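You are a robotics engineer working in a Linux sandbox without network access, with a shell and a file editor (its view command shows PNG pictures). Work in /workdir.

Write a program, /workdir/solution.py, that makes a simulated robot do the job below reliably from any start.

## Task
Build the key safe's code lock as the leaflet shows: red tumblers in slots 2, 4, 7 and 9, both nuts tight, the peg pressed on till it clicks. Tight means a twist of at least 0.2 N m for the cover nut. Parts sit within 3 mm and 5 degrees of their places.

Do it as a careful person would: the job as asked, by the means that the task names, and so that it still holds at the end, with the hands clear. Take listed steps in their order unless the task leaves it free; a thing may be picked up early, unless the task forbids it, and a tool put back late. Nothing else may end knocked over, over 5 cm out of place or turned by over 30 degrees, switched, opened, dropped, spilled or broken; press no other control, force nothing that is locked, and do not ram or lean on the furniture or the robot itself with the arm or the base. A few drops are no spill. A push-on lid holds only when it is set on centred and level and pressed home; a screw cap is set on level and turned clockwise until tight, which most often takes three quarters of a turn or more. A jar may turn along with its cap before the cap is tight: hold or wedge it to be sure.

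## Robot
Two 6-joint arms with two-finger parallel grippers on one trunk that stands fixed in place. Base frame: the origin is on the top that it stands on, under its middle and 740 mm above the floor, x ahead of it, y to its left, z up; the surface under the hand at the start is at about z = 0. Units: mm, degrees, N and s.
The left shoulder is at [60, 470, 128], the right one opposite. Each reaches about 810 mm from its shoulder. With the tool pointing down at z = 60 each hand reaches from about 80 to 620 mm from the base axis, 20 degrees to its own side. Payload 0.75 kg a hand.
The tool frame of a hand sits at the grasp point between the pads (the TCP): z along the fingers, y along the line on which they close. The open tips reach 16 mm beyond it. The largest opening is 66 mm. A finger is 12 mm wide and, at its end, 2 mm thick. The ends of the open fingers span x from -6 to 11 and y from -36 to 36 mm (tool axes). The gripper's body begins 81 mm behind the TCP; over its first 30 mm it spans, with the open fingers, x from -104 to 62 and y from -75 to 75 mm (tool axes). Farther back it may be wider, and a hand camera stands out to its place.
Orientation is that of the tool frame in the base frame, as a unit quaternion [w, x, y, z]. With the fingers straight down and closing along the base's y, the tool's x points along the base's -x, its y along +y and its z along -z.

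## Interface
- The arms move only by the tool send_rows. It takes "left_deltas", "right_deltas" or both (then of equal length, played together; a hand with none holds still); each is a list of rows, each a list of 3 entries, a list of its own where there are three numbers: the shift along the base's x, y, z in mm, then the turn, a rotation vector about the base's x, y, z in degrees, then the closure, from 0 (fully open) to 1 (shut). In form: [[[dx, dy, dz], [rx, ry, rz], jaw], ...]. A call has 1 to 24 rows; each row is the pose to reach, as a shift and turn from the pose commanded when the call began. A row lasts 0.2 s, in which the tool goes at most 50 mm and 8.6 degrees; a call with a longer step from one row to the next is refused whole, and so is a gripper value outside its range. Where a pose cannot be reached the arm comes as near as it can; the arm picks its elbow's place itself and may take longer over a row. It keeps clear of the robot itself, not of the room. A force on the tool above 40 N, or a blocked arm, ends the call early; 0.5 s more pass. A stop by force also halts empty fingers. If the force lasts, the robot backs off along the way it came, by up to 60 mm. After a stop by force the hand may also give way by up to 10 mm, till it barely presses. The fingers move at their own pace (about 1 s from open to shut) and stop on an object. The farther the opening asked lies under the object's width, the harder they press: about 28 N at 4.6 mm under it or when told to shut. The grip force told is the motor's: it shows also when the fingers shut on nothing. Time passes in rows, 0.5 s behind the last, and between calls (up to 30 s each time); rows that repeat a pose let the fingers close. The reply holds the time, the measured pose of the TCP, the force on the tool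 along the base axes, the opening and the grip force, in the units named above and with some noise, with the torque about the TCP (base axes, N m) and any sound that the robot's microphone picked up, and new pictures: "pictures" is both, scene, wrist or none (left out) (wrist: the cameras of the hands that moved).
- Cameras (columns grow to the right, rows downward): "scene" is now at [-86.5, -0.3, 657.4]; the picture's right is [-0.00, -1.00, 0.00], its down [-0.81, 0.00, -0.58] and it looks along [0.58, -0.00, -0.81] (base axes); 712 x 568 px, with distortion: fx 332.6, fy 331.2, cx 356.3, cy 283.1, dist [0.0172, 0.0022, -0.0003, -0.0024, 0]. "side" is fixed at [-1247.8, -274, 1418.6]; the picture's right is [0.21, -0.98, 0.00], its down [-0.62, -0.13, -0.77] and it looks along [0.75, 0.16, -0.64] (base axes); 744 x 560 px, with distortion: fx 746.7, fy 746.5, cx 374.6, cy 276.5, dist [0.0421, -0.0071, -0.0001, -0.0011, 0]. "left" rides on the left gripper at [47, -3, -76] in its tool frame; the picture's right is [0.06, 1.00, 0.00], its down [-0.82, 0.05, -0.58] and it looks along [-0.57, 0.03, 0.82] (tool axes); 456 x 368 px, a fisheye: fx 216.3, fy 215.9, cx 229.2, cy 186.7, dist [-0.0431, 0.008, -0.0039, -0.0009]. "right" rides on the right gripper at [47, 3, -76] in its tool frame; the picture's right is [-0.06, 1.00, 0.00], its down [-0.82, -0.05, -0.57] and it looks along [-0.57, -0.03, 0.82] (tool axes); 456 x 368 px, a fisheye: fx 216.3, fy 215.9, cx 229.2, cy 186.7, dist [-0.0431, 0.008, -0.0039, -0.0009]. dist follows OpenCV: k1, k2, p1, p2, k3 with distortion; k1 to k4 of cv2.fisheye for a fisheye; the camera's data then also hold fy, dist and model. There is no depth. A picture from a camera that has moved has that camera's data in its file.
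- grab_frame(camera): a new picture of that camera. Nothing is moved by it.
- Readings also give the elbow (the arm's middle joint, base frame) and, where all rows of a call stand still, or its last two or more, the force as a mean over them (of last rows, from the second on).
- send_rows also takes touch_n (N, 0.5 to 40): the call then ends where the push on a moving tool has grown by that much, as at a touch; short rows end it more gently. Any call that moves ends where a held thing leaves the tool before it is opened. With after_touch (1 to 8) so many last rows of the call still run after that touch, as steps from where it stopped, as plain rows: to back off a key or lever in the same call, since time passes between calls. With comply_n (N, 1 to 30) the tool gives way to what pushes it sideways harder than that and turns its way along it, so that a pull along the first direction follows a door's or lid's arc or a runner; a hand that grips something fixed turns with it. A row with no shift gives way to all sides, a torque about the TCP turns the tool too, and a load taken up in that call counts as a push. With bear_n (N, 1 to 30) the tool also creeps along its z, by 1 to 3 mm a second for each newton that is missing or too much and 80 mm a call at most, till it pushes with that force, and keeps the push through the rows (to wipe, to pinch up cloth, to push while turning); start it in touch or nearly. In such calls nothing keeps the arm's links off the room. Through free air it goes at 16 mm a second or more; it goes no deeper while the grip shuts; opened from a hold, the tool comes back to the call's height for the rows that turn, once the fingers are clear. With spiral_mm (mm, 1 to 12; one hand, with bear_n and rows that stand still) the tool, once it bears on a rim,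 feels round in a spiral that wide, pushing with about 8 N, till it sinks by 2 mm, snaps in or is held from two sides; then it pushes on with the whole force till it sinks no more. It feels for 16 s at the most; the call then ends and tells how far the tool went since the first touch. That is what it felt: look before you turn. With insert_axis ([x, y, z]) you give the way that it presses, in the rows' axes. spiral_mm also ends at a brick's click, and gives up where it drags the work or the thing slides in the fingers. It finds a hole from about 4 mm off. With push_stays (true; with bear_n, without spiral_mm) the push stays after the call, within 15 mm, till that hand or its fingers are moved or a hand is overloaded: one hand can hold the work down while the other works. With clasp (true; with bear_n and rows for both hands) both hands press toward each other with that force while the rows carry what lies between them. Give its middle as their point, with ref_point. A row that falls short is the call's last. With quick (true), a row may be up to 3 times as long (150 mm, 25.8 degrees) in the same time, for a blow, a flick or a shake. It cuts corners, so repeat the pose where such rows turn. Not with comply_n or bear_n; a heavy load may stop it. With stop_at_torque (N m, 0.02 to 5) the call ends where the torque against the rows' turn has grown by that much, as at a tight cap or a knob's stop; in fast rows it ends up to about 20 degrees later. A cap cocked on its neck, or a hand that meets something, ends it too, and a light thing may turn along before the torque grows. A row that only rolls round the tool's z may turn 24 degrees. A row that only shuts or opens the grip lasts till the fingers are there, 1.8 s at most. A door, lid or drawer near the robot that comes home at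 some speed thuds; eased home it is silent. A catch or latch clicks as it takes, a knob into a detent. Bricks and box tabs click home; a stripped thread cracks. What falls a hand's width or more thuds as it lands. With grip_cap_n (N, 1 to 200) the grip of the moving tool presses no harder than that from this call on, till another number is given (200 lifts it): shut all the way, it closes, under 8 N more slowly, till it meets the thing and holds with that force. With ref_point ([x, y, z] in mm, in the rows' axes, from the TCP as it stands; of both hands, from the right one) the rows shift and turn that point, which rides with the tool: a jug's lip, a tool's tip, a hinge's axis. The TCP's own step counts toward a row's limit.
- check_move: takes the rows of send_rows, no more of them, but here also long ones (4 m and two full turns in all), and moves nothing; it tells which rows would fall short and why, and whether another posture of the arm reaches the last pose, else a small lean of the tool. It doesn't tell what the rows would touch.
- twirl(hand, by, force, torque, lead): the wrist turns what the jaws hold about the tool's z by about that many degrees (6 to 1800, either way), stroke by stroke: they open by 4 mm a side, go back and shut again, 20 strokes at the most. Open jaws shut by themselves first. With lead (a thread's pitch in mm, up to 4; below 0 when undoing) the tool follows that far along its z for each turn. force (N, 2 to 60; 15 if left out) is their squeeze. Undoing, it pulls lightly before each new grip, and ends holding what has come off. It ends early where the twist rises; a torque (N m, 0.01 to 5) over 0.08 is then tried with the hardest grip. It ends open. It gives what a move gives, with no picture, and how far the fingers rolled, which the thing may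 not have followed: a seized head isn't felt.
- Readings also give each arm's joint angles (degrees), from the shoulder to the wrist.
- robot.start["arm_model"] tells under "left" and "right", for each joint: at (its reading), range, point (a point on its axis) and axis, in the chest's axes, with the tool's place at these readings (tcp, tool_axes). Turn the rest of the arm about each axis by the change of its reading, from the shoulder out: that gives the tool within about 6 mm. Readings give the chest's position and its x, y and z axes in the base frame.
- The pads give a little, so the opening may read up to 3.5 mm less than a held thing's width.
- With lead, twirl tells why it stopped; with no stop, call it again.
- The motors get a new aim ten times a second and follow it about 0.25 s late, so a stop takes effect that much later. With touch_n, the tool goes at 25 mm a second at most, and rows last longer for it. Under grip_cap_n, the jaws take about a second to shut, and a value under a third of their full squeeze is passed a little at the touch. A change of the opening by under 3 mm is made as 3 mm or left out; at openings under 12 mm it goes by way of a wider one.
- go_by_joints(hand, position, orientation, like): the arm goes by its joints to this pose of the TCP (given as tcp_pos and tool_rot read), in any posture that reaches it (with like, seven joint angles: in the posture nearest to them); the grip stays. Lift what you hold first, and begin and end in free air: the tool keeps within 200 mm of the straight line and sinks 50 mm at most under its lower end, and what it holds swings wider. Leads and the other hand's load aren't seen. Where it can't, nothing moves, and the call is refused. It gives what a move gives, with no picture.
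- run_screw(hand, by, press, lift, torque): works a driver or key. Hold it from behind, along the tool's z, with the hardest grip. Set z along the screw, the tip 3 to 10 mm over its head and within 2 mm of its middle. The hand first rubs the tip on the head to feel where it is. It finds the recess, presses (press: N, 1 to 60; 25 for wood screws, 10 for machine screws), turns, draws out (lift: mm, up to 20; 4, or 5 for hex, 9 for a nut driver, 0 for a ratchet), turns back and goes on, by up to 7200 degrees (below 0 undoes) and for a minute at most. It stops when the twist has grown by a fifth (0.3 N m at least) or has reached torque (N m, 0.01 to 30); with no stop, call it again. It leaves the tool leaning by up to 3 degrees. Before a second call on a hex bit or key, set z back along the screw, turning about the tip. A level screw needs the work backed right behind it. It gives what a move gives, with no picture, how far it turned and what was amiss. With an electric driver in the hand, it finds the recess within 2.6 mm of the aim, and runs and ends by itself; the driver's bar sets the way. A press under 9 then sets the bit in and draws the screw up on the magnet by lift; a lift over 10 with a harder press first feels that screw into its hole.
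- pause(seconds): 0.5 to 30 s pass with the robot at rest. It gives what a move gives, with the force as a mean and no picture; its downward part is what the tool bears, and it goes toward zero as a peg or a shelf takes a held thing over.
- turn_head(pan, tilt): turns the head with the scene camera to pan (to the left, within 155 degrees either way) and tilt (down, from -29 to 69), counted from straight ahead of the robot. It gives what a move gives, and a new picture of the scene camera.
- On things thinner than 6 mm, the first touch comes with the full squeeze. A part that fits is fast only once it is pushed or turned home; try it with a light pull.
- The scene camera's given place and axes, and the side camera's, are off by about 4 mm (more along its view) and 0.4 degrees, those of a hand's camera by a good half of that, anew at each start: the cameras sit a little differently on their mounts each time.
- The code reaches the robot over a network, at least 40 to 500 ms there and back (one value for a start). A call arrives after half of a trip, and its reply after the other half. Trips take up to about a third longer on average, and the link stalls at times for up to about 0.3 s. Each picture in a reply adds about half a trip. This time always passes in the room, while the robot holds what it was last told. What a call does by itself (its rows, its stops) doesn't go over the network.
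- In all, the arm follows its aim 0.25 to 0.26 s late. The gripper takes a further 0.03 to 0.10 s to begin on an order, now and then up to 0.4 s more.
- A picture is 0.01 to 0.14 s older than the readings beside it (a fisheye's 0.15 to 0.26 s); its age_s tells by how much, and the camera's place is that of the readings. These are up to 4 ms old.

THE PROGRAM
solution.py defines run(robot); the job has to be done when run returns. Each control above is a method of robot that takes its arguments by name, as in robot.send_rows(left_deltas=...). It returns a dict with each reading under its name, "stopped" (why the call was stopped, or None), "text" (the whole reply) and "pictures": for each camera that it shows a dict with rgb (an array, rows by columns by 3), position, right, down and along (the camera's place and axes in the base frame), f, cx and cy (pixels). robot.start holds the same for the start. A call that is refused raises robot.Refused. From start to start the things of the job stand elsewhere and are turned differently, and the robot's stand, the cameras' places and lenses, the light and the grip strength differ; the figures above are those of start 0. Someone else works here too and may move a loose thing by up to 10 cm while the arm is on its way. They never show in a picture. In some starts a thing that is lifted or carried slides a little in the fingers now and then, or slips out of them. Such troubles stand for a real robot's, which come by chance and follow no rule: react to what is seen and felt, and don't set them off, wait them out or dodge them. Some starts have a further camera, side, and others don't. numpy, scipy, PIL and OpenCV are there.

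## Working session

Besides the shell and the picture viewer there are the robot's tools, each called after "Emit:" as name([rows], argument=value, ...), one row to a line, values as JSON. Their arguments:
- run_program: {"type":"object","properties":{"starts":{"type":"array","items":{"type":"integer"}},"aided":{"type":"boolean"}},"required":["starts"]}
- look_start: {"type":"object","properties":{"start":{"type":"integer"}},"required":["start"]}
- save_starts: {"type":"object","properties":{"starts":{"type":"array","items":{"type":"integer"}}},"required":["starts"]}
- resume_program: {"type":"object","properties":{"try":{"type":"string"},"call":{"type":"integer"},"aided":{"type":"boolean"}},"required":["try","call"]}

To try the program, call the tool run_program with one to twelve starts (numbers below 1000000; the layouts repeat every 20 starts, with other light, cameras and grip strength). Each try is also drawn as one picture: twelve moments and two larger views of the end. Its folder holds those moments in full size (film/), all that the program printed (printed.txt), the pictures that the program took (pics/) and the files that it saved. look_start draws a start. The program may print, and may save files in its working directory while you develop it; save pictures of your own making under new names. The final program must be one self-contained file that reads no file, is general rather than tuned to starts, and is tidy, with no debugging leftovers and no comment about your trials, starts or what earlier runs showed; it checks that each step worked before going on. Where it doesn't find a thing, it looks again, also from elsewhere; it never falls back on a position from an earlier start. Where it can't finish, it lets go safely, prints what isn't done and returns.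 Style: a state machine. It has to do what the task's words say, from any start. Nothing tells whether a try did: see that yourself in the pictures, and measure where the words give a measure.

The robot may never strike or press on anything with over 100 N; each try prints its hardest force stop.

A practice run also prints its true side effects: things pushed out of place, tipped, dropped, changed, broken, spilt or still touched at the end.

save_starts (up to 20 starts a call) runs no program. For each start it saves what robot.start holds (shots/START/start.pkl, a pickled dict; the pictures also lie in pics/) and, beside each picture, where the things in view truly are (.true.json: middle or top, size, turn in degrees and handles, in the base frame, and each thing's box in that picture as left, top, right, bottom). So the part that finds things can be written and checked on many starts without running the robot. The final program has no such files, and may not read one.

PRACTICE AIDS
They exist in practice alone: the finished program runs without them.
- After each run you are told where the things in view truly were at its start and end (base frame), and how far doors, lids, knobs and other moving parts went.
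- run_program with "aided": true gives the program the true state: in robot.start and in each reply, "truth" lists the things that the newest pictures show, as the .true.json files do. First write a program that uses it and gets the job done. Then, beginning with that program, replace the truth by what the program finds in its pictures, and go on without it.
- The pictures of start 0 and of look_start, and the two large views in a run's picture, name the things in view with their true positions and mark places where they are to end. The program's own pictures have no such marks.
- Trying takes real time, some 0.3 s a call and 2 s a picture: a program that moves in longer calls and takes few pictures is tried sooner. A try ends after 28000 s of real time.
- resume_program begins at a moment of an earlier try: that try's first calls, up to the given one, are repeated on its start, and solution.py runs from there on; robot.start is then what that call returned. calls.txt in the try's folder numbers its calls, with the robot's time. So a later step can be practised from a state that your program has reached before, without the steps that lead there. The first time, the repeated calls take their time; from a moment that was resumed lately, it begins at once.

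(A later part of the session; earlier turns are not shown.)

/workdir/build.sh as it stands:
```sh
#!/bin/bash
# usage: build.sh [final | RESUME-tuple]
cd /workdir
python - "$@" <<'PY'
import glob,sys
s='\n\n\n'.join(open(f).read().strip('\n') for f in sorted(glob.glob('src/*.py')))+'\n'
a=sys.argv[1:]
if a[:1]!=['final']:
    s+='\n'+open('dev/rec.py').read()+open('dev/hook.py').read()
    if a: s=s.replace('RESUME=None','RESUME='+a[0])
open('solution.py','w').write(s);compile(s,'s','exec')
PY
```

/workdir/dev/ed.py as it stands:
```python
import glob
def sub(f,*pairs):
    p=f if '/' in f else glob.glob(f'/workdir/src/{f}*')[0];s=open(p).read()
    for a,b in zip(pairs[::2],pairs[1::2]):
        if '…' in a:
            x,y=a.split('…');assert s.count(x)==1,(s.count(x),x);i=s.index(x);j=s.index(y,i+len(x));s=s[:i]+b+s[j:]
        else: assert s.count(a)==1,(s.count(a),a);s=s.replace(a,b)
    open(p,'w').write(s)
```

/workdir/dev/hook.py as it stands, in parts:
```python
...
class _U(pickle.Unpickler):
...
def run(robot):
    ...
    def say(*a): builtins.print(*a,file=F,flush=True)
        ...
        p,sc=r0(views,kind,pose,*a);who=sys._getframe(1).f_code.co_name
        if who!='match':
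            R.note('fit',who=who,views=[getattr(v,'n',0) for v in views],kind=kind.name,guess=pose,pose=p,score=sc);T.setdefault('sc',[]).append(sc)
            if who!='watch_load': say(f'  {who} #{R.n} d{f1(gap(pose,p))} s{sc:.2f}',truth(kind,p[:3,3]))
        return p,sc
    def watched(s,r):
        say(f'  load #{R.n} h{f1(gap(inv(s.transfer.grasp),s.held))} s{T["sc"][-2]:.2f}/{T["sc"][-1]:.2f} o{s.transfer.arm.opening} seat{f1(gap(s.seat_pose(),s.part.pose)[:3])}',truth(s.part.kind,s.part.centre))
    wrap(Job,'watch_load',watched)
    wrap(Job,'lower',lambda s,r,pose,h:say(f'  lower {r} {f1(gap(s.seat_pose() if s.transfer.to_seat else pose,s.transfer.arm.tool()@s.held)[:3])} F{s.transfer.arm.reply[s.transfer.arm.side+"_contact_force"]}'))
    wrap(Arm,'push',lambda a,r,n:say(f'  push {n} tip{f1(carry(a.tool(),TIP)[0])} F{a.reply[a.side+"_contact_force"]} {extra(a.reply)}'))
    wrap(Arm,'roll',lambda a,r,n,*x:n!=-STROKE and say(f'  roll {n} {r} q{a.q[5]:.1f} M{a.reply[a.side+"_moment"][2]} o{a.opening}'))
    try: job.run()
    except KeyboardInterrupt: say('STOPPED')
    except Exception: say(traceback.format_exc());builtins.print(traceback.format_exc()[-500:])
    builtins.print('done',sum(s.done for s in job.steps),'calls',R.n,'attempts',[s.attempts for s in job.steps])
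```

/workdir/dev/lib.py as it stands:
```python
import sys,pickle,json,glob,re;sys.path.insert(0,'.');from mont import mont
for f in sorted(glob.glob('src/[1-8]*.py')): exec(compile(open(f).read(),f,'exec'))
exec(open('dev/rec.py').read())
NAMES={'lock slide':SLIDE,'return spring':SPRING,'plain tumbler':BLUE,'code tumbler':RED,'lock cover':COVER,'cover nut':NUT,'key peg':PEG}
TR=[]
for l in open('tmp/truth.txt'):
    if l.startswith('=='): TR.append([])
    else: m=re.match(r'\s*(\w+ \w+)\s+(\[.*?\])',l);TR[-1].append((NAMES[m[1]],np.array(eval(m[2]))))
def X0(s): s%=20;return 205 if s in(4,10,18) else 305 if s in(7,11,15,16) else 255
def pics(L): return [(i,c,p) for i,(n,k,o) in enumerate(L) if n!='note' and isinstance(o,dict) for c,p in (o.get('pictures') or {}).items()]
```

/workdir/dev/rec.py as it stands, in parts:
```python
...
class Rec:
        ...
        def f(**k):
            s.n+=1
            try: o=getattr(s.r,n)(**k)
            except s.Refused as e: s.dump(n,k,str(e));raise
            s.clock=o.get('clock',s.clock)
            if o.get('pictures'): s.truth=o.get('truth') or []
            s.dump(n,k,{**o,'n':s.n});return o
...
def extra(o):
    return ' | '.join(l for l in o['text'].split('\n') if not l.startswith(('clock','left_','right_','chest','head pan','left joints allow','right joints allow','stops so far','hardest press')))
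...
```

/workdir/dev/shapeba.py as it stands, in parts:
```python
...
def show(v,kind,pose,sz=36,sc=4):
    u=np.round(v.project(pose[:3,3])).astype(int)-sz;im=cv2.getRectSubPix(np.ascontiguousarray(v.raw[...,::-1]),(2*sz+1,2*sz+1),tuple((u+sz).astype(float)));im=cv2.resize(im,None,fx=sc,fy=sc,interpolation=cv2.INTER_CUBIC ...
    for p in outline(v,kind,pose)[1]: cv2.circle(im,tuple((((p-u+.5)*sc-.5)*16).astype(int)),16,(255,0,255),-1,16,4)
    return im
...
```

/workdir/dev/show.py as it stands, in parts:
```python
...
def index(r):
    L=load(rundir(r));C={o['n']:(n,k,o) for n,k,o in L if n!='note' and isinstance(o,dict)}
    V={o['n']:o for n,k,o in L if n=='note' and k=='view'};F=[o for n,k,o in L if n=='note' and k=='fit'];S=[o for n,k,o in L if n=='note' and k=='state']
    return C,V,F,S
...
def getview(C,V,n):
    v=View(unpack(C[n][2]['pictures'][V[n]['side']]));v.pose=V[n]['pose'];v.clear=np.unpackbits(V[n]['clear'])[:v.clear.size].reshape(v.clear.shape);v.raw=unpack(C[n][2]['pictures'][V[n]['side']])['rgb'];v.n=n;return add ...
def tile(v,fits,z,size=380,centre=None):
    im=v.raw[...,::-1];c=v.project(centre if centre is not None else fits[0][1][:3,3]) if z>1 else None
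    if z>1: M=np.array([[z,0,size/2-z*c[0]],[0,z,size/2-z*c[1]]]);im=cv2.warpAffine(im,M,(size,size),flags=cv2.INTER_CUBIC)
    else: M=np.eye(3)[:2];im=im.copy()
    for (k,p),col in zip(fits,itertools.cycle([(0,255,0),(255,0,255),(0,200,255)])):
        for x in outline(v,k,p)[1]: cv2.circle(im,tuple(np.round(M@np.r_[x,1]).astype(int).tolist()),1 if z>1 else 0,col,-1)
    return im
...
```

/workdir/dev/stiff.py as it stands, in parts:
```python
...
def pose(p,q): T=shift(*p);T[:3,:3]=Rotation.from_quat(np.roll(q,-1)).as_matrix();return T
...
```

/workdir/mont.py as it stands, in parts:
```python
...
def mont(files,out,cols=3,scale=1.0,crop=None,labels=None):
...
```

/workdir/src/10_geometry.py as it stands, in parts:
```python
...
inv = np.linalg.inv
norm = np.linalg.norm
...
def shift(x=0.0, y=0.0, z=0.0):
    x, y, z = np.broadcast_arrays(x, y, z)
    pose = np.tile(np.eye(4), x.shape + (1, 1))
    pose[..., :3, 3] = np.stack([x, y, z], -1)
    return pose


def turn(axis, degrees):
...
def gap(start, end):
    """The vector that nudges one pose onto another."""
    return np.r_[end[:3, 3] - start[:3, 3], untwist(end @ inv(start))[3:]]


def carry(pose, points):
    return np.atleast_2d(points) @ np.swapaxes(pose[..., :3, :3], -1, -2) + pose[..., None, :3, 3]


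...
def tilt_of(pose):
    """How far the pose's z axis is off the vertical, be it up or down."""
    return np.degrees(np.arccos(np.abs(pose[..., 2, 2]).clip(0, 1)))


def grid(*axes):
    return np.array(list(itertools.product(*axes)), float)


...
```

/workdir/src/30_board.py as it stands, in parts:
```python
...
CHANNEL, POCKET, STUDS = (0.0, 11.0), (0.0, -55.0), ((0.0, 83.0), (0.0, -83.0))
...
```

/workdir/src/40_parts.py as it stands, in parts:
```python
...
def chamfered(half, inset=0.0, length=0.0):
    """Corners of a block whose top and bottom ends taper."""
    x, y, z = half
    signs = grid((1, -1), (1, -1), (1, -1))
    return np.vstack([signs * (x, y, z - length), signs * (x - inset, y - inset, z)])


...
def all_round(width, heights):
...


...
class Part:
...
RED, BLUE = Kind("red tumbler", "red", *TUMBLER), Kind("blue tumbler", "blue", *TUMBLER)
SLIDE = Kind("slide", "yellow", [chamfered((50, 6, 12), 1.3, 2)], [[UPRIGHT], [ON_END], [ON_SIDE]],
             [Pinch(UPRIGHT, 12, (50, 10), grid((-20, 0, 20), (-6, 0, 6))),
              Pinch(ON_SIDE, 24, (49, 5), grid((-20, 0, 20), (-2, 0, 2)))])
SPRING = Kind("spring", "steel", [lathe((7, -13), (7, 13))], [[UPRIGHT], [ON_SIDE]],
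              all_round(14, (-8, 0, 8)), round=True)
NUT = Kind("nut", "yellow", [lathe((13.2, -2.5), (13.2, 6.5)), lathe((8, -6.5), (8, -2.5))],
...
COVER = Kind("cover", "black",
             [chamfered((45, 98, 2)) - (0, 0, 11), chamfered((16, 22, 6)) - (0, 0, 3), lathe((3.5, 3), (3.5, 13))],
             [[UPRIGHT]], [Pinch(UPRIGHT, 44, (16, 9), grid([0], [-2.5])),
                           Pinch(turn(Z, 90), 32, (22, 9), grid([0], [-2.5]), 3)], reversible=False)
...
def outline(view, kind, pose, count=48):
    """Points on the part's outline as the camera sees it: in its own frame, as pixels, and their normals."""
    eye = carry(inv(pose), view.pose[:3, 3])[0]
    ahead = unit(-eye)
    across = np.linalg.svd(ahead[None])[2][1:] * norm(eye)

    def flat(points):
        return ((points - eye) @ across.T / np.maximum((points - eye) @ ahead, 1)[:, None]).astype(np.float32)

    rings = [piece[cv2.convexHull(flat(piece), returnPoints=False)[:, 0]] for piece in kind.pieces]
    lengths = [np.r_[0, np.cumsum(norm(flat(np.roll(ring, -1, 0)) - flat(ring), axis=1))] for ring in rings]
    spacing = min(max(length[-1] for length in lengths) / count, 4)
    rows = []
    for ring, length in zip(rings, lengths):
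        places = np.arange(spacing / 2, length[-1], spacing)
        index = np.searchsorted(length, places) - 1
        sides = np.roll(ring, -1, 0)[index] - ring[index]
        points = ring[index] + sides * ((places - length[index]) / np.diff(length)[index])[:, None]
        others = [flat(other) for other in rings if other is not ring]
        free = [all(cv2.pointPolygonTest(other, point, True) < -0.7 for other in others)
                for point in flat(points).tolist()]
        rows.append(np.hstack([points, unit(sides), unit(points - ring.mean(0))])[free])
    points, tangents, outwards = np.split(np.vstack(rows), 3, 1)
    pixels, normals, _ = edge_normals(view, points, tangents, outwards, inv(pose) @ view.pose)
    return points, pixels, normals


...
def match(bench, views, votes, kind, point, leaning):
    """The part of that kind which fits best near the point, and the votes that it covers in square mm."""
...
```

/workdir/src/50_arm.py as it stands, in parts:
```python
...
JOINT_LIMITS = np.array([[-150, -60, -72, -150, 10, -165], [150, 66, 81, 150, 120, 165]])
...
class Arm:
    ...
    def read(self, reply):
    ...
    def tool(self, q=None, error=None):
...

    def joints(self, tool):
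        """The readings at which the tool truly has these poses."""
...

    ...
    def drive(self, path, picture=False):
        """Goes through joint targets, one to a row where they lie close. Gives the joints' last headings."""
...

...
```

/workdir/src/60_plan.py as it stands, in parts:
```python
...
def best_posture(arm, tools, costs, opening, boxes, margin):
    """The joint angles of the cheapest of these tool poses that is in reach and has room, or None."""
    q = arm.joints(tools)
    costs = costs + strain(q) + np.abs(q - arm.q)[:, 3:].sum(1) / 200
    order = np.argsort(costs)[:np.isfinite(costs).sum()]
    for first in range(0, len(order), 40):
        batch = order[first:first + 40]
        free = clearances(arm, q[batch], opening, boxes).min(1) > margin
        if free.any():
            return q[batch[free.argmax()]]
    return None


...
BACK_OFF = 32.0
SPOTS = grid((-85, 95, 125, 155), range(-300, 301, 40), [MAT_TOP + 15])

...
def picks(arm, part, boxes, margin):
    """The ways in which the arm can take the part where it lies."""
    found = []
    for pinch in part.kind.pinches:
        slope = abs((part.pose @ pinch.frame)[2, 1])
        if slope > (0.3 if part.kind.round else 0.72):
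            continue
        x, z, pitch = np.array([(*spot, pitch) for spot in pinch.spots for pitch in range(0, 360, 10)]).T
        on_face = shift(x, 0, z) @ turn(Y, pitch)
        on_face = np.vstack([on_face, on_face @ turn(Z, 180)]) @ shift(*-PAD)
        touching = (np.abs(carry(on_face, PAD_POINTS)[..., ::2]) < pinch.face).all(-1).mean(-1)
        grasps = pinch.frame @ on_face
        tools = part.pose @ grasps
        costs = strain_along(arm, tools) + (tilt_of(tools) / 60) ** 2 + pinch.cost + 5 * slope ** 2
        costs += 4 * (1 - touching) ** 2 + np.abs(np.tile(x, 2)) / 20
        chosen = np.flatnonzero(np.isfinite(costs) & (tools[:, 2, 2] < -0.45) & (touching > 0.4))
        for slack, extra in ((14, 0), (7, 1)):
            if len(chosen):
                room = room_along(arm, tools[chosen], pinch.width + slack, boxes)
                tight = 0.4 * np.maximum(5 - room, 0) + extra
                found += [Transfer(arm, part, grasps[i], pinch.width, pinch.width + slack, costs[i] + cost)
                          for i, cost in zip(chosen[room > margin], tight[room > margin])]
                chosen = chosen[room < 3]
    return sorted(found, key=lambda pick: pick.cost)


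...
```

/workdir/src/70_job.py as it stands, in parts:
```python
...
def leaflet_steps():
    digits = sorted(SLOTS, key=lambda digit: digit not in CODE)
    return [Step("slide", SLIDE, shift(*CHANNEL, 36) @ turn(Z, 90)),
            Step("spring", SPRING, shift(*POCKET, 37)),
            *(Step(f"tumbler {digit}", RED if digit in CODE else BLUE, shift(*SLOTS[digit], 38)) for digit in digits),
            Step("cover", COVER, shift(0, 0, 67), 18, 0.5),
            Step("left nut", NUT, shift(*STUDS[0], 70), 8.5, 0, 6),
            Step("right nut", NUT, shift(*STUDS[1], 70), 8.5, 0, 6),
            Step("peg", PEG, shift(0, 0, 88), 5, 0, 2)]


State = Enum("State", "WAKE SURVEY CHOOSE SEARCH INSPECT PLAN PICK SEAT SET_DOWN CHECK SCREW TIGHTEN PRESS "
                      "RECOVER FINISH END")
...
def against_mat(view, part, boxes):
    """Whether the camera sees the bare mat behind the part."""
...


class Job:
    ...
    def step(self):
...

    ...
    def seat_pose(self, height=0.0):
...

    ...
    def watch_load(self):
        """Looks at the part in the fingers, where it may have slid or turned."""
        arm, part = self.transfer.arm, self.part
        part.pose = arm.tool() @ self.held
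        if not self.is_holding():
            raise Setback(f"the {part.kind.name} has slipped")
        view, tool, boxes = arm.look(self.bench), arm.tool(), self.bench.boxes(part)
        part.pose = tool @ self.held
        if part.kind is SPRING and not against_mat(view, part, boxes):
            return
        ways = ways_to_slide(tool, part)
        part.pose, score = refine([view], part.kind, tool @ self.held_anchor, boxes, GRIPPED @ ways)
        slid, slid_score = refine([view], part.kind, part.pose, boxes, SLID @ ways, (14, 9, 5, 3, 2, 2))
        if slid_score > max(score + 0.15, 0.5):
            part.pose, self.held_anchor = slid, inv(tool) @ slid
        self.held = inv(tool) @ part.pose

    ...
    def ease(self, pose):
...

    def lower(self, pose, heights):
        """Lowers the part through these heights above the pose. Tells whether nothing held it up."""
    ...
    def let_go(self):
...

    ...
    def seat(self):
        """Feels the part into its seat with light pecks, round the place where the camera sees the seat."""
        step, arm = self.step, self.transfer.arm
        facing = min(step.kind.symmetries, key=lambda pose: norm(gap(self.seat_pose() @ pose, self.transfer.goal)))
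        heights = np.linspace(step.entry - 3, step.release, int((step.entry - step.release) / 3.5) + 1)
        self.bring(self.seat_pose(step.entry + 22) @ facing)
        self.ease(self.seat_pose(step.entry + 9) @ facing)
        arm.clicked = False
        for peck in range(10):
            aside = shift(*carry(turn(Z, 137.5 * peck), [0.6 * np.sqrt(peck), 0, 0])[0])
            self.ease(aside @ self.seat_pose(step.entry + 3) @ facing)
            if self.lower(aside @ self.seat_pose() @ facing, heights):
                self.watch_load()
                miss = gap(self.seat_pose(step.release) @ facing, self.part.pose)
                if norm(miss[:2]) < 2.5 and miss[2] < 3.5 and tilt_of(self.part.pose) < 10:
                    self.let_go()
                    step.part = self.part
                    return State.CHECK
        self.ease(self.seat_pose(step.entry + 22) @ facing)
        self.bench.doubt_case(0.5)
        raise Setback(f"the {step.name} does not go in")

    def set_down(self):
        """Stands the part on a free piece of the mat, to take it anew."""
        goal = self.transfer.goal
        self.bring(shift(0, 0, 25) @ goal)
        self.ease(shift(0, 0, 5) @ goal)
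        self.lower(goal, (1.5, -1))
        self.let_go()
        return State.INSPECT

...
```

```bash
cd /workdir && t(){ awk -v a=$2 -v b=$3 '{if(match($0,/#[0-9]+/)){n=substr($0,RSTART+1,RLENGTH-1)+0}} n>=a&&n<=b' runs/$1/trace.txt | cut -c1-140; }; declare -f t > dev/t.sh; t 023_start1 32 46; t 023_start1 209 226; t 023_start1 278 292; t 023_start3 7 24
```

```text
  found #32 spring [81.6 -112.5 25] t0 s0.73 err[0.6 -0.5 0] tt0
PLAN #32 t67 [spring] 
PICK #32 t67 [spring] right w14 o28 c0.0 tilt 0/0 seat pad[0 0 8]
  follow_part #33 d[-0.3 0 -0.1 0.5 -0.1 0.2] s0.59 err[0.2 -0.5 0] tt0
  follow_part #34 d[0.1 -0.1 -0.1 0.9 0.2 -0.2] s0.57 err[0.3 -0.6 -0.2] tt0
  load #36 h[-0.4 -0.1 -1.2 0 -6.1 0] s0.74/0.74 o12.9 seat[81.5 -57 18.8] err[0.6 0.1 -0.2] tt0
SEAT #36 t75 [spring] 
  load #37 h[-0.4 -0.1 -1.2 0 -6.1 0] s0.74/0.74 o12.9 seat[0 1.1 36.4] err[0.1 1.1 1.4] tt6
  load #38 h[-0.4 -0.1 -1.2 0 -6.1 0] s0.74/0.74 o12.9 seat[-0.3 0 21.6] err[-0.2 1 1.6] tt6
  load #39 h[-0.4 -0.1 -1.2 0 -6.1 0] s0.74/0.74 o12.9 seat[0.3 0.3 16.8] err[0.3 0.3 0.8] tt6
  lower False [0.9 1.3 13.7] F[1.8, 3.5, 7.1]
  load #41 h[-0.4 -0.1 -1.2 0 -6.1 0] s0.74/0.74 o12.9 seat[-0.6 0 15.6] err[0.5 1 0.6] tt10
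  lower False [0.8 1.6 13.4] F[4.4, 6.6, 8.7]
  load #43 h[-0.4 -0.1 -1.2 0 -6.1 0] s0.74/0.74 o12.9 seat[0.2 -0.4 14.7] err[1.2 1.5 0.7] tt13
  lower False [0.2 0.6 13.6] F[1.7, 0.5, 6.4]
  load #45 h[-0.4 -0.1 -1.2 0 -6.1 0] s0.74/0.74 o12.9 seat[-0.3 -0.4 15.6] err[0.8 1.6 -0.4] tt16
  lower False [0.3 0.8 13] F[-2.4, -3.3, 5.6]
  found #209 red tumbler [92.9 341 25.9] t0 s0.92 err[-0.1 0 -0.1] tt0
  found #209 blue tumbler [33.5 382.2 4] t90 s0.74 err[0.5 0.2 0] tt90
PLAN #209 t363 [tumbler 9] 
PICK #209 t363 [tumbler 9] left w8 o22 c0.1 tilt 0/0 seat pad[0 0 7]
  follow_part #210 d[0 0 0 0.1 -0.1 -0.1] s0.99 err[-0.1 0 -0.1] tt0
  follow_part #211 d[-0.1 0.1 0 0.2 0.3 -0.8] s0.79 err[-0.1 0 -0.1] tt0
  follow_part #213 d[0 0 0 0.2 -0.1 0.8] s0.97 err[-0.2 0.1 -0.1] tt0
  load #215 h[-1.7 -0.2 -2.4 0.2 0 0] s0.99/0.99 o7.0 seat[119.1 366.5 19.2] err[0.1 0.4 0.2] tt1
SEAT #215 t372 [tumbler 9] 
  reg #216 1.7 [-0.1 -0.1 1.5 -0.2 -0.1 -0.1]
  load #216 h[-1.7 0 -2.4 0 -0.7 0] s0.99/0.99 o7.0 seat[-3.7 -2.1 36] err[0.3 -0.2 1] tt1
  load #217 h[-1.6 -0.1 -2.4 0.1 0.2 -0.1] s0.99/0.99 o7.0 seat[-2.3 -0.1 20.7] err[-0.2 -0.4 -0.3] tt1
  load #218 h[-1.6 -0.2 -2.4 0.3 0.4 -0.1] s0.97/0.49 o7.0 seat[1.5 0.7 14.2] err[-0.5 -0.4 -0.8] tt1
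  lower False [1.1 0.3 13.3] F[-1.6, 6.1, 5.1]
  load #220 h[-1.6 -0.1 -2.4 0.2 0.3 -0.1] s0.98/0.99 o7.0 seat[0 0.6 17.3] err[0 -0.5 -0.7] tt1
  lower False [-0.6 0.3 9.3] F[-3.2, 6.4, 0.0]
  load #223 h[-1.7 -0.1 -2.4 0.2 0.3 0] s0.98/0.98 o7.0 seat[0.2 0.6 14.4] err[-0.8 -0.6 -0.6] tt1
  lower False [0.1 -0.7 11.9] F[-2.7, 5.7, 4.2]
  load #226 h[-1.6 -0.1 -2.4 0.1 0.4 -0.1] s0.98/0.98 o7.0 seat[-0.3 0.6 15.2] err[-0.2 0.4 -1.8] tt1
  lower False [-0.1 0.4 5.6] F[0.8, -2.7, 4.4]
  found #278 blue tumbler [-109.1 85.1 26] t0 s0.94 err[-0.1 0.1 0] tt0
PLAN #278 t466 [tumbler 1] 
PICK #278 t466 [tumbler 1] left w8 o22 c0.1 tilt 0/0 seat pad[0 0 7]
  follow_part #279 d[0 0 0 -0.2 -0.1 -0.1] s0.99 err[0 0.1 -0.1] tt0
  follow_part #280 d[0.1 0.1 0 0.1 -0.2 0.6] s0.84 err[0.1 0.2 -0.1] tt0
  load #282 h[0.2 -0.1 -0.8 0.2 -1.3 0] s0.92/0.92 o7.0 seat[-136.8 34.2 20.5] err[0.4 0 -0.5] tt1
SEAT #282 t476 [tumbler 1] 
  load #283 h[0.3 -0.1 -0.8 0.2 0.2 -0.2] s0.93/0.95 o7.0 seat[-2 0.1 36] err[-0.8 0 0] tt1
  load #284 h[0.3 -0.1 -0.8 0.1 -0.4 -0.2] s0.91/0.92 o7.0 seat[-0.3 -0.4 22.2] err[-1.1 0.5 0.2] tt0
  load #285 h[0.3 -0.1 -0.8 0.2 -0.1 -0.1] s0.91/0.91 o7.0 seat[0.2 -0.1 15.6] err[-0.6 -0.2 0.6] tt1
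  lower False [0 -0.6 13] F[0.6, -0.5, 5.6]
  load #287 h[0.3 -0.1 -0.8 0.1 -0.3 -0.2] s0.85/0.86 o7.0 seat[0.3 0.2 14.9] err[-0.5 0.1 -0.1] tt0
  lower False [-0.4 0.4 5.3] F[-1.1, -2.2, 4.5]
  load #291 h[0.3 -0.1 -0.8 0.1 -0.7 -0.1] s0.89/0.89 o7.0 seat[-0.1 -0.9 15.3] err[0.2 0 -0.7] tt1
  lower False [0 -0.7 11.7] F[2.7, -3.4, 13.1]
  found #7 slide [172.5 -23.1 25.8] t6 s0.81 err[0.5 -1.1 1.8] tt0
  found #7 spring [226.1 46.6 39.1] t34 s0.62 err[88.1 243.6 14.1] tt0
PLAN #7 t14 [slide] 
PICK #7 t14 [slide] right w12 o26 c0.2 tilt 11/10 seat pad[0 0 6]
  follow_part #8 d[-1 -1.7 0 -0.4 0.3 -0.7] s0.69 err[-0.5 -2.8 1.8] tt0
  reg #9 NONE
  follow_part #9 d[-0.2 0.2 0 -0.4 0.4 0.1] s0.65 err[-0.7 -2.6 1.8] tt0
  reg #11 NONE
  follow_part #11 d[0.7 -0.2 0 -0.3 0.4 -0.3] s0.66 err[0.1 -2.8 1.8] tt0
  load #13 h[-0.8 0.2 0.6 0 1 -0.2] s0.60/0.70 o11.5 seat[167.3 -33.6 12.7] err[-0.8 -1.6 1.7] tt4
SEAT #13 t26 [slide] 
  load #14 h[-0.6 -0.2 0.7 -0.1 -1 0] s0.69/0.59 o11.5 seat[0.2 -0.9 30.7] err[0.1 -1.9 1.7] tt3
  load #15 h[-0.4 -0.2 0.8 -0.1 -0.4 0] s0.68/0.63 o11.5 seat[0.1 -1.2 20.6] err[0 -2.1 1.6] tt2
  load #16 h[-5.2 -0.2 2.6 0.1 2 0.1] s0.58/0.76 o11.5 seat[-0.5 5.2 14.8] err[0.3 3.3 0.8] tt2
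  lower False [-0.2 2.2 5.5] F[0.8, 3.2, 4.3]
  load #20 h[-4.8 -0.2 2.6 0.1 0.5 0.3] s0.60/0.74 o11.5 seat[-0.7 0.2 12.2] err[0 2.1 0.2] tt10
  lower False [-0.3 1.4 6.1] F[3.1, 7.2, 8.5]
  load #24 h[-4.9 -0.2 2.7 0.1 1 0.4] s0.53/0.59 o11.5 seat[-0.8 -0.7 14.1] err[0 1.3 0.1] tt11
  lower False [-0.4 0.8 7.8] F[0.3, 3.0, 5.1]
```

```bash
cd /workdir && python dev/show.py 023/3 6 7 8 9 13 14 16 20 24
```

```text
(no output)
```

View /workdir/tmp/a.png

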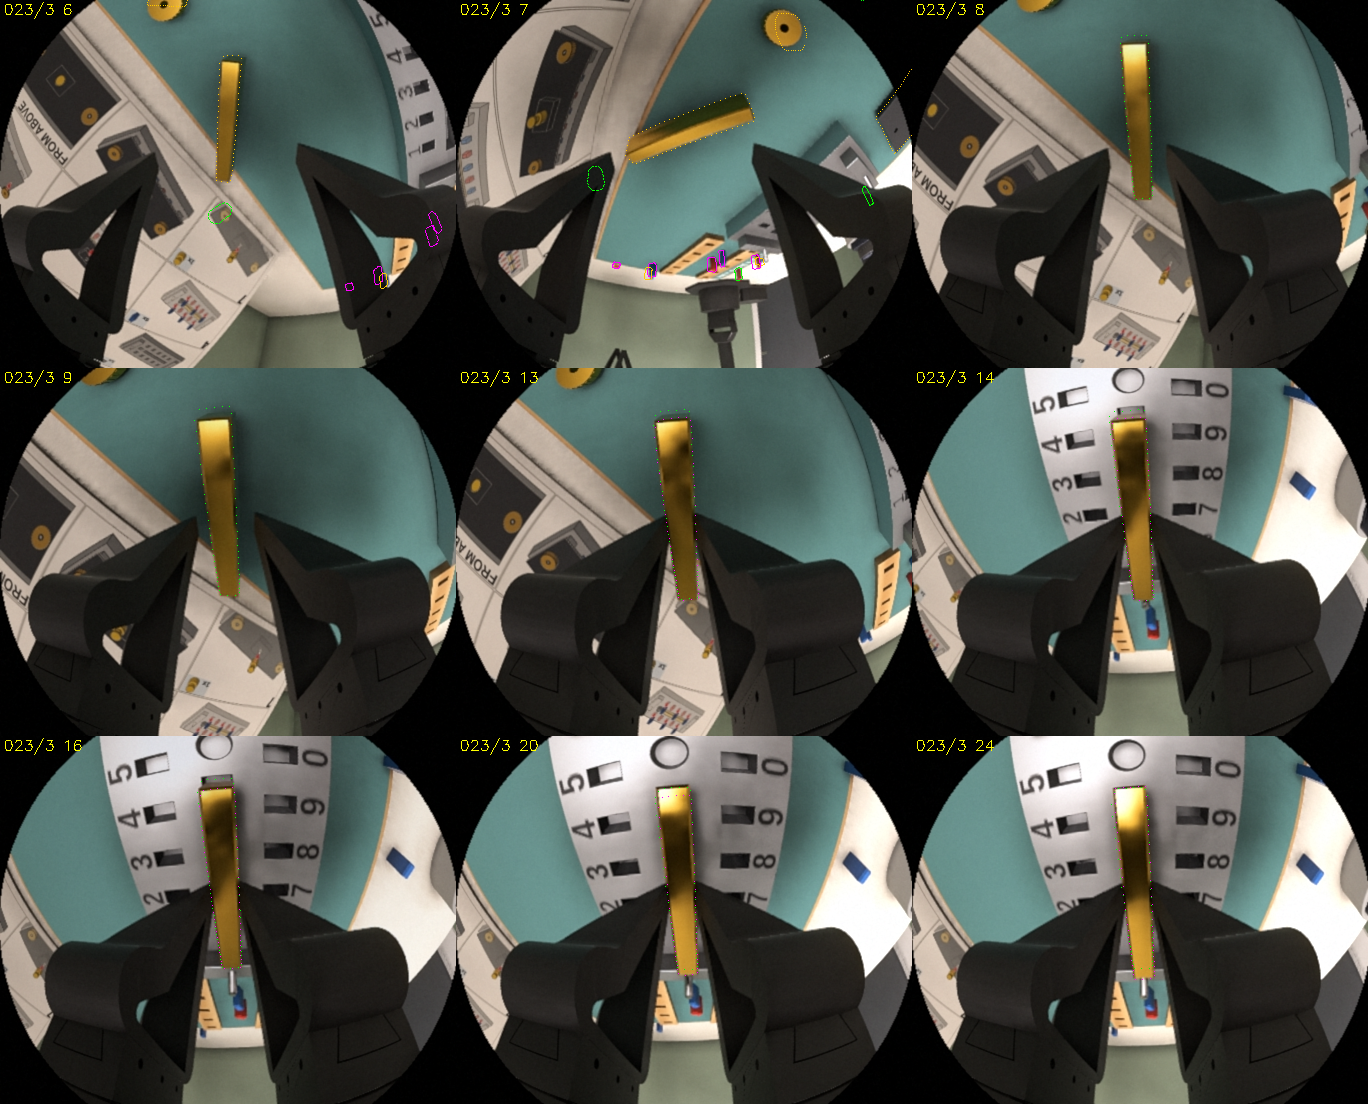

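```bash
cd /workdir && . dev/t.sh; t 023_start0 54 70 | head -24; python - <<'EOF'
exec(open('/workdir/dev/show.py').read())
C,V,F,S=index('023/0');print(C[70][2]['left_joint angles'],C[70][2]['right_joint angles'],extra(C[70][2]))
ims=[]
for r,n in(('023/3',13),('023/3',16),('023/2',11),('023/1',13)):
    C,V,F,S=index(r);v=getview(C,V,n);f=[f for f in F if n in f['views']][0]
    e=carry(f['pose'],[[45,0,12],[-45,0,12]]);e=e[np.argsort(norm(e-v.pose[:3,3],axis=1))]
    ims+=[tile(v,[],5,260,x) for x in e]
mont(ims[::2]+ims[1::2],'tmp/a.png',4)
EOF
```

```text
  load #55 h[-1.1 0 -0.6 0.2 -0.9 -0.1] s0.79/0.80 o12.6 seat[0 1.1 13.7] err[-0.3 -0.9 -1.3] tt1
  lower False [0 0.7 12.3] F[3.9, -9.1, 0.3]
  load #57 h[-1.1 0 -0.6 0.2 -0.9 -0.1] s0.79/0.80 o12.6 seat[-0.5 -1.4 17.7] err[-0.9 -0.5 -1.3] tt1
  lower False [-0.6 -2.5 12.9] F[1.5, -3.8, 8.2]
  load #59 h[-1.1 0 -0.6 0.2 -0.9 -0.1] s0.79/0.80 o12.6 seat[0.4 0.7 12.8] err[-1 -0.4 -1.2] tt1
  lower False [1.2 -0.2 12.6] F[4.0, -12.7, 2.8]
  load #61 h[-1.1 0 -0.6 0.2 -0.9 -0.1] s0.79/0.80 o12.6 seat[-0.9 0.7 14] err[-0.4 -0.5 -1] tt1
  lower False [-0.7 0.3 12.7] F[4.1, -10.1, -0.1]
  load #63 h[-1.1 0 -0.6 0.2 -0.9 -0.1] s0.79/0.80 o12.6 seat[-1.2 -0.3 33] err[-0.6 -0.5 -1] tt1
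!! seat: the spring does not go in
RECOVER #63 t134 [spring] 
SET_DOWN #65 t137 [spring] 
  load #66 h[-0.8 0.1 -0.1 0.3 -8.6 0.1] s0.68/0.90 o12.6 seat[126.6 34 15.3] err[0.1 -1.2 -0.7] tt1
  load #67 h[-0.8 0.1 -0.1 0.6 -8.3 0] s0.81/0.82 o12.6 seat[126.9 35.7 -6.4] err[0.3 -0.5 -0.4] tt9
  lower True [0.7 0.8 0] F[10.6, -16.4, 1.8]
!! set_down: a pose is out of reach
RECOVER #70 t145 [spring] 
!! recover: a pose is out of reach
RECOVER #70 t145 [spring] 
!! recover: a pose is out of reach
RECOVER #70 t145 [spring] 
!! recover: a pose is out of reach
RECOVER #70 t145 [spring] 
!! recover: a pose is out of reach
[58.0, 57.9, 0.0, 31.2, -2.6, 89.7, -4.6] [8.2, -8.2, 0.0, 100.1, -0.2, 87.9, 8.1] 
```

View /workdir/tmp/a.png

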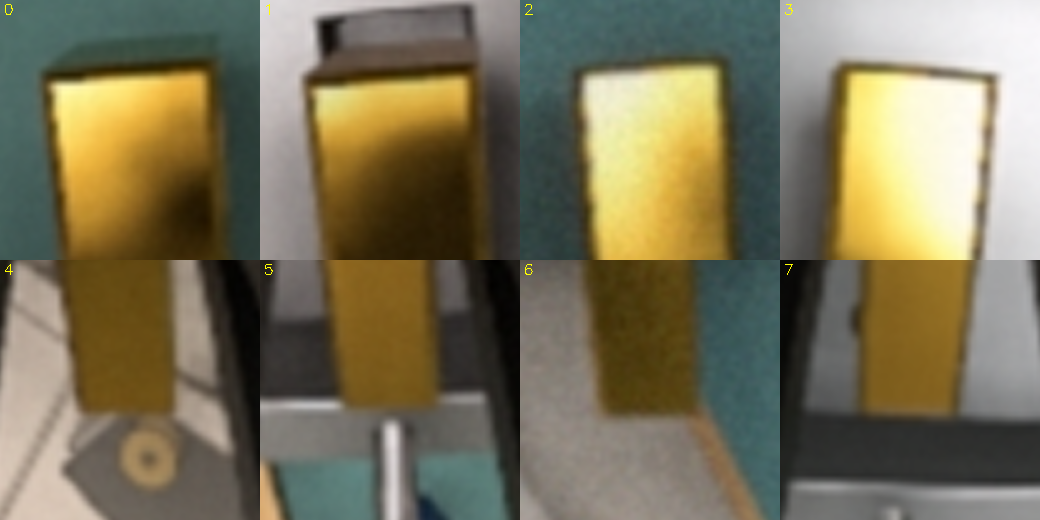

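```bash
cd /workdir && python - <<'EOF'
exec(open('/workdir/dev/ed.py').read())
sub('40','chamfered((50, 6, 12), 1.3, 2)','chamfered((49.7, 5.7, 11.7))',
'''    rings = [piece[cv2.convexHull(flat(piece), returnPoints=False)[:, 0]] for piece in kind.pieces]
''','''    pieces = kind.pieces
    if kind is SLIDE and view.fisheye:  # its walls mirror the mat, so only its upper face shows as brass
        up = np.eye(3)[np.abs(pose[2, :3]).argmax()] * pose[2, :3]
        pieces = [kind.corners[kind.corners @ up > 0]]
    rings = [piece[cv2.convexHull(flat(piece), returnPoints=False)[:, 0]] for piece in pieces]
''','/ count, 4)','/ count, 4 if kind is COVER else 1.8)',
'all_round(14, (-8, 0, 8))','all_round(14, (-8, -4, 0, 4, 8))')
sub('50','''        if np.abs(np.diff(np.vstack([self.q, path])…    def push''','''        return np.unwrap(np.vstack([self.q, path]), period=360, axis=0)[1:].clip(*JOINT_LIMITS * 1.04)

''')
sub('60','np.abs(np.tile(x, 2)) / 20','np.tile(np.abs(x) + np.abs(z), 2) / 20',
'''        q = arm.joints(tools)''' if 0 else 'SPOTS = grid((-85, 95, 125, 155)','SPOTS = grid((-85, 95, 125, 155)')
sub('70','''    def lower(self, pose, heights):…    def let_go''','''    def lower(self, pose, first, last, firmness):
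        """Lowers the part toward the last height above the pose, till it lags by more than firmness.

        Gives the height that it has come to.
        """
        arm = self.transfer.arm
        for aim in np.arange(first, last - firmness - 3, -3):
            arm.drive(arm.joints(shift(0, 0, aim) @ pose @ inv(self.held)))
            height = (arm.tool() @ self.held)[2, 3] - pose[2, 3]
            if height < last + 1.5 or height > aim + firmness:
                break
        return height

''',
'''        heights = np.linspace(step.entry - 3, step.release, int((step.entry - step.release) / 3.5) + 1)
''','',
'''        for peck in range(10):…        self.ease(self.seat_pose(step.entry + 22)''','''        for peck in range(6 if step.kind is SPRING else 10):
            aim = shift(*carry(turn(Z, 137.5 * peck), [0.5 * np.sqrt(peck), 0, 0])[0]) @ self.seat_pose() @ facing
            self.ease(shift(0, 0, step.entry + 3.5) @ aim)
            height = self.lower(aim, step.entry - 3, step.entry - 4.5, 4.5 if step.kind in (RED, BLUE) else 2.2)
            if height > step.entry - 2.5:
                continue
            if height > step.release + 1.5:
                self.lower(aim, height - 3.5, step.release, 5)
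            self.watch_load()
            miss = gap(self.seat_pose(step.release) @ facing, self.part.pose)
            if norm(miss[:2]) < 2.5 and miss[2] < 3.5 and tilt_of(self.part.pose) < 200 / step.kind.half.max():
                self.let_go()
                step.part = self.part
                return State.CHECK
''','self.lower(goal, (1.5, -1))','self.lower(goal, 1.5, -2, 1.5)',
'shift(*POCKET, 37))','shift(*POCKET, 37), release=7)',
'''        if part.kind is SPRING and not against_mat(view, part, boxes):
            return''','''        if part.kind is SPRING:  # too like the steel case to be told from it
            return''','def against_mat…class Job','')
EOF
echo "t>2000" > dev/stop.txt; ./build.sh; cat > dev/sum.sh <<'EOF'
for d in /workdir/runs/$1_*; do echo "== ${d##*/} $(grep -E '^[A-Z]+ #' $d/trace.txt | tail -1)"; grep -E 'lower|^PICK|^!!|^SEARCH|Error|^SET_DOWN|^SCREW|^TIGHTEN|^PRESS' $d/trace.txt | awk '/^PICK/{match($0,/\[[^]]*\]/);n=substr($0,RSTART+1,RLENGTH-2);sub(/tumbler /,"t",n);match($0,/\] [lr]/);printf " %s%s%s:",n,substr($0,RSTART+2,1),$2} /lower/{printf "%s", $2} /^SET_DOWN/{printf "v"} /^(SEARCH|SCREW|TIGHTEN|PRESS)/{printf " %s%s",$1,$2} /^!!|Error/{printf " {%s}",substr($0,4,70)}' | cut -c1-1500; echo; done
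EOF
python - <<'EOF'
exec(open('/workdir/dev/ed.py').read())
sub('/workdir/dev/hook.py',"lambda s,r,pose,h:say(f'  lower {r} ","lambda s,r,pose,a,b,c:say(f'  lower {\"+\" if r<b+2 else \"-\"} ")
EOF
./build.sh
```

```text
(no output)
```

Emit:
run_program(starts=[0,2,3,5], aided=true)

```text
start 0: the program ran to its end; ended at 859 s after 400 calls; force stops 0; side effects: none; picture: runs/024_start0/film.png
truly, at the start (base frame, mm): lock slide middle [416.0, -181.0, 24.0], turned -24.0 degrees; return spring middle [397.0, 124.0, 25.0], turned 28.0 degrees; plain tumbler middle [329.0, 371.0, 4.0], turned 177.0 degrees; code tumbler middle [342.0, 250.0, 26.0], turned 65.0 degrees; plain tumbler middle [163.0, 331.0, 26.0], turned -99.0 degrees; code tumbler middle [245.0, 275.0, 26.0], turned -170.0 degrees; plain tumbler middle [259.0, 185.0, 26.0], turned -20.0 degrees; plain tumbler middle [206.0, 121.0, 26.0], turned -105.0 degrees; code tumbler middle [274.0, 224.0, 26.0], turned 156.0 degrees; plain tumbler middle [111.0, 283.0, 7.0], turned 96.0 degrees; code tumbler middle [238.0, 141.0, 26.0], turned -153.0 degrees; plain tumbler middle [289.0, 342.0, 26.0], turned 131.0 degrees; lock cover middle [225.0, -235.0, 33.0], turned -90.0 degrees; cover nut middle [401.0, 56.0, 19.0], turned -105.0 degrees; cover nut middle [418.0, -287.0, 19.0], turned 5.0 degrees; key peg middle [324.0, -144.0, 21.0], turned -3.0 degrees
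truly, at the end (base frame, mm): lock slide middle [255.0, 11.0, 36.0], turned 90.0 degrees; plain tumbler middle [227.0, -50.0, 38.0], turned -89.0 degrees; code tumbler middle [227.0, -25.0, 38.0], turned 90.0 degrees; plain tumbler middle [227.0, 50.0, 38.0], turned -91.0 degrees; code tumbler middle [227.0, 25.0, 38.0], turned -90.0 degrees; plain tumbler middle [283.0, 0.0, 38.0], turned 89.0 degrees; plain tumbler middle [283.0, 50.0, 38.0], turned -91.0 degrees; code tumbler middle [283.0, -25.0, 38.0], turned -89.0 degrees; plain tumbler middle [227.0, 0.0, 38.0], turned 90.0 degrees; code tumbler middle [283.0, 25.0, 38.0], turned -89.0 degrees; plain tumbler middle [283.0, -50.0, 38.0], turned 90.0 degrees; lock cover middle [255.0, 1.0, 67.0], turned -90.0 degrees; cover nut middle [255.0, 83.0, 65.0], turned -106.0 degrees; cover nut middle [418.0, -287.0, 19.0], turned 5.0 degrees; key peg middle [324.0, -146.0, 21.0], turned -73.0 degrees; lock case middle [255.0, 0.0, 42.0], turned -90.0 degrees
truly, parts that move: letter box door of flat 7 turns from 0 (shut) to 88 (open) degrees: 0 at the start, 0 to 0 on the way, 0 at the end
    arm.move(arm.line(backed_off(arm.tool(), height)), picture)
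    ~~~~~~~~^^^^^^^^^^^^^^^^^^^^^^^^^^^^^^^^^^^^^^^^^^^^^^^^^^^
  File "solution.py", line 893, in move
    self.learn_trail(heading, np.abs(self.q - before))
    ~~~~~~~~~~~~~~~~^^^^^^^^^^^^^^^^^^^^^^^^^^^^^^^^^^
  File "solution.py", line 830, in learn_trail
    miss = self.command - self.lead(self.q, heading)
           ~~~~~~~~~~~~~^~~~~~~~~~~~~~~~~~~~~~~~~~~~
TypeError: unsupported operand type(s) for -: 'NoneType' and 'float'

done 13 calls 400 attempts [1, 1, 1, 1, 1, 1, 1, 1, 1, 1, 1, 1, 1, 1, 0, 0]

start 2: the program ran to its end; ended at 665 s after 361 calls; force stops 0; side effects: none; picture: runs/024_start2/film.png
truly, at the start (base frame, mm): lock slide middle [441.0, -54.0, 24.0], turned 72.0 degrees; return spring middle [373.0, 162.0, 25.0], turned -113.0 degrees; plain tumbler middle [259.0, 267.0, 26.0], turned -180.0 degrees; code tumbler middle [397.0, 239.0, 26.0], turned -178.0 degrees; plain tumbler middle [191.0, 344.0, 26.0], turned 134.0 degrees; code tumbler middle [142.0, 125.0, 26.0], turned 51.0 degrees; plain tumbler middle [324.0, 152.0, 26.0], turned -85.0 degrees; plain tumbler middle [173.0, 13.0, 26.0], turned -75.0 degrees; code tumbler middle [360.0, 227.0, 26.0], turned 21.0 degrees; plain tumbler middle [202.0, 119.0, 26.0], turned -4.0 degrees; code tumbler middle [162.0, 272.0, 26.0], turned -51.0 degrees; plain tumbler middle [348.0, 273.0, 26.0], turned 68.0 degrees; lock cover middle [225.0, -235.0, 33.0], turned -90.0 degrees; cover nut middle [336.0, 39.0, 19.0], turned 106.0 degrees; cover nut middle [390.0, -272.0, 19.0], turned -97.0 degrees; key peg middle [303.0, -125.0, 21.0], turned 2.0 degrees
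truly, at the end (base frame, mm): lock cover middle [255.0, 1.0, 67.0], turned -90.0 degrees; cover nut middle [255.0, 83.0, 65.0], turned 75.0 degrees; cover nut middle [390.0, -272.0, 19.0], turned -96.0 degrees; key peg middle [303.0, -126.0, 21.0], turned -68.0 degrees; lock case middle [255.0, 0.0, 42.0], turned -90.0 degrees; teal work board middle [300.0, 0.0, 11.0], turned -90.0 degrees; letter box door of flat 7 middle [212.0, -596.0, 267.0], turned to 0.0 degrees (shut 0.0, open 88.0); key safe lock leaflet middle [590.0, 45.0, 133.0], turned -92.0 degrees
truly, parts that move: letter box door of flat 7 turns from 0 (shut) to 88 (open) degrees: 0 at the start, 0 to 0 on the way, 0 at the end; letter flap of flat 7 turns from 0 (shut) to 80 (open) degrees: -0 at the start, -0 to -0 on the way, -0 at the end; letter box door of flat 5 turns from 0 (shut) to 88 (open) degrees: 0 at the start, 0 to 0 on the way, 0 at the end; letter box lock of flat 7 turns from 0 (shut) to 90 (open) degrees: 0 at the start, 0 to 0 on the way, 0 at the end; letter flap of flat 5 turns from 0 (shut) to 80 (open) degrees: -0 at the start, -0 to -0 on the way, -0 at the end
    arm.move(arm.line(backed_off(arm.tool(), height)), picture)
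    ~~~~~~~~^^^^^^^^^^^^^^^^^^^^^^^^^^^^^^^^^^^^^^^^^^^^^^^^^^^
  File "solution.py", line 893, in move
    self.learn_trail(heading, np.abs(self.q - before))
    ~~~~~~~~~~~~~~~~^^^^^^^^^^^^^^^^^^^^^^^^^^^^^^^^^^
  File "solution.py", line 830, in learn_trail
    miss = self.command - self.lead(self.q, heading)
           ~~~~~~~~~~~~~^~~~~~~~~~~~~~~~~~~~~~~~~~~~
TypeError: unsupported operand type(s) for -: 'NoneType' and 'float'

done 13 calls 361 attempts [1, 1, 1, 1, 1, 1, 1, 1, 1, 1, 1, 1, 1, 1, 0, 0]

start 3: the program ran to its end; ended at 354 s after 139 calls; force stops 0; side effects: none; picture: runs/024_start3/film.png
truly, at the start (base frame, mm): lock slide middle [427.0, -22.0, 24.0], turned 51.0 degrees; return spring middle [393.0, -197.0, 25.0], turned -128.0 degrees; plain tumbler middle [341.0, 297.0, 26.0], turned 152.0 degrees; code tumbler middle [403.0, 380.0, 4.0], turned 7.0 degrees; plain tumbler middle [145.0, -62.0, 26.0], turned -93.0 degrees; code tumbler middle [169.0, 179.0, 26.0], turned 41.0 degrees; plain tumbler middle [323.0, 358.0, 14.0], turned 13.0 degrees; plain tumbler middle [122.0, 218.0, 4.0], turned -103.0 degrees; code tumbler middle [250.0, 216.0, 26.0], turned 58.0 degrees; plain tumbler middle [115.0, 14.0, 14.0], turned 159.0 degrees; code tumbler middle [154.0, 258.0, 26.0], turned 19.0 degrees; plain tumbler middle [252.0, 183.0, 26.0], turned -159.0 degrees; lock cover middle [225.0, -235.0, 33.0], turned -90.0 degrees; cover nut middle [410.0, -125.0, 19.0], turned -117.0 degrees; cover nut middle [381.0, -304.0, 19.0], turned 13.0 degrees; key peg middle [329.0, -360.0, 13.0], turned -103.0 degrees
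truly, at the end (base frame, mm): lock slide middle [255.0, 11.0, 36.0], turned 90.0 degrees; return spring middle [343.0, -232.0, 19.0], turned -55.0 degrees; plain tumbler middle [341.0, 297.0, 26.0], turned 152.0 degrees; code tumbler middle [403.0, 380.0, 4.0], turned 7.0 degrees; plain tumbler middle [145.0, -62.0, 26.0], turned -93.0 degrees; code tumbler middle [409.0, 99.0, 26.0], turned 30.0 degrees; plain tumbler middle [323.0, 358.0, 14.0], turned 13.0 degrees; plain tumbler middle [380.0, -61.0, 26.0], turned 60.0 degrees; code tumbler middle [250.0, 216.0, 26.0], turned 58.0 degrees; plain tumbler middle [115.0, 14.0, 14.0], turned 159.0 degrees; code tumbler middle [380.0, 59.0, 26.0], turned 30.0 degrees; plain tumbler middle [252.0, 183.0, 26.0], turned -159.0 degrees; lock cover middle [225.0, -235.0, 33.0], turned -90.0 degrees; cover nut middle [410.0, -125.0, 19.0], turned -117.0 degrees; cover nut middle [381.0, -304.0, 19.0], turned 13.0 degrees; key peg middle [329.0, -360.0, 13.0], turned -103.0 degrees
 travel
    arm.move(route(arm, q, self.obstacles()), picture=True)
    ~~~~~~~~^^^^^^^^^^^^^^^^^^^^^^^^^^^^^^^^^^^^^^^^^^^^^^^
  File "solution.py", line 893, in move
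    self.learn_trail(heading, np.abs(self.q - before))
    ~~~~~~~~~~~~~~~~^^^^^^^^^^^^^^^^^^^^^^^^^^^^^^^^^^
  File "solution.py", line 830, in learn_trail
    miss = self.command - self.lead(self.q, heading)
           ~~~~~~~~~~~~~^~~~~~~~~~~~~~~~~~~~~~~~~~~~
TypeError: unsupported operand type(s) for -: 'NoneType' and 'float'

done 1 calls 139 attempts [1, 15, 0, 0, 0, 0, 0, 0, 0, 0, 0, 0, 0, 0, 0, 0]

start 5: the program ran to its end; ended at 857 s after 391 calls; force stops 0; side effects: none; picture: runs/024_start5/film.png
truly, at the start (base frame, mm): lock slide middle [382.0, -124.0, 24.0], turned -4.0 degrees; return spring middle [401.0, 156.0, 25.0], turned 91.0 degrees; plain tumbler middle [271.0, 306.0, 26.0], turned -7.0 degrees; code tumbler middle [266.0, 265.0, 26.0], turned 175.0 degrees; plain tumbler middle [179.0, -15.0, 26.0], turned 89.0 degrees; code tumbler middle [242.0, 120.0, 26.0], turned 120.0 degrees; plain tumbler middle [340.0, 341.0, 26.0], turned 51.0 degrees; plain tumbler middle [126.0, 209.0, 14.0], turned 169.0 degrees; code tumbler middle [324.0, 178.0, 26.0], turned 89.0 degrees; plain tumbler middle [112.0, 97.0, 7.0], turned -102.0 degrees; code tumbler middle [182.0, 347.0, 26.0], turned -53.0 degrees; plain tumbler middle [327.0, 133.0, 26.0], turned 118.0 degrees; lock cover middle [225.0, -235.0, 33.0], turned -90.0 degrees; cover nut middle [409.0, -204.0, 19.0], turned -154.0 degrees; cover nut middle [353.0, -337.0, 19.0], turned -121.0 degrees; key peg middle [403.0, -331.0, 21.0], turned -118.0 degrees
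truly, at the end (base frame, mm): lock cover middle [255.0, 1.0, 67.0], turned -90.0 degrees; cover nut middle [255.0, 83.0, 65.0], turned -109.0 degrees; cover nut middle [353.0, -337.0, 19.0], turned -121.0 degrees; key peg middle [402.0, -330.0, 21.0], turned 171.0 degrees; lock case middle [255.0, 0.0, 42.0], turned -90.0 degrees; teal work board middle [300.0, 0.0, 11.0], turned -90.0 degrees; letter box door of flat 7 middle [212.0, -596.0, 267.0], turned to 0.0 degrees (shut 0.0, open 88.0); key safe lock leaflet middle [595.0, 0.0, 133.0], turned -91.0 degrees
truly, parts that move: letter box door of flat 7 turns from 0 (shut) to 88 (open) degrees: 0 at the start, 0 to 0 on the way, 0 at the end; letter flap of flat 7 turns from 0 (shut) to 80 (open) degrees: -0 at the start, -0 to -0 on the way, -0 at the end; letter box door of flat 5 turns from 0 (shut) to 88 (open) degrees: 0 at the start, 0 to 0 on the way, 0 at the end; letter box lock of flat 7 turns from 0 (shut) to 90 (open) degrees: 0 at the start, 0 to 0 on the way, 0 at the end; letter box lock of flat 5 turns from 0 (shut) to 90 (open) degrees: 0 at the start, 0 to 0 on the way, 0 at the end
    arm.move(arm.line(backed_off(arm.tool(), height)), picture)
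    ~~~~~~~~^^^^^^^^^^^^^^^^^^^^^^^^^^^^^^^^^^^^^^^^^^^^^^^^^^^
  File "solution.py", line 893, in move
    self.learn_trail(heading, np.abs(self.q - before))
    ~~~~~~~~~~~~~~~~^^^^^^^^^^^^^^^^^^^^^^^^^^^^^^^^^^
  File "solution.py", line 830, in learn_trail
    miss = self.command - self.lead(self.q, heading)
           ~~~~~~~~~~~~~^~~~~~~~~~~~~~~~~~~~~~~~~~~~
TypeError: unsupported operand type(s) for -: 'NoneType' and 'float'

done 13 calls 391 attempts [3, 1, 1, 1, 1, 1, 1, 1, 1, 1, 1, 1, 1, 1, 0, 0]
```

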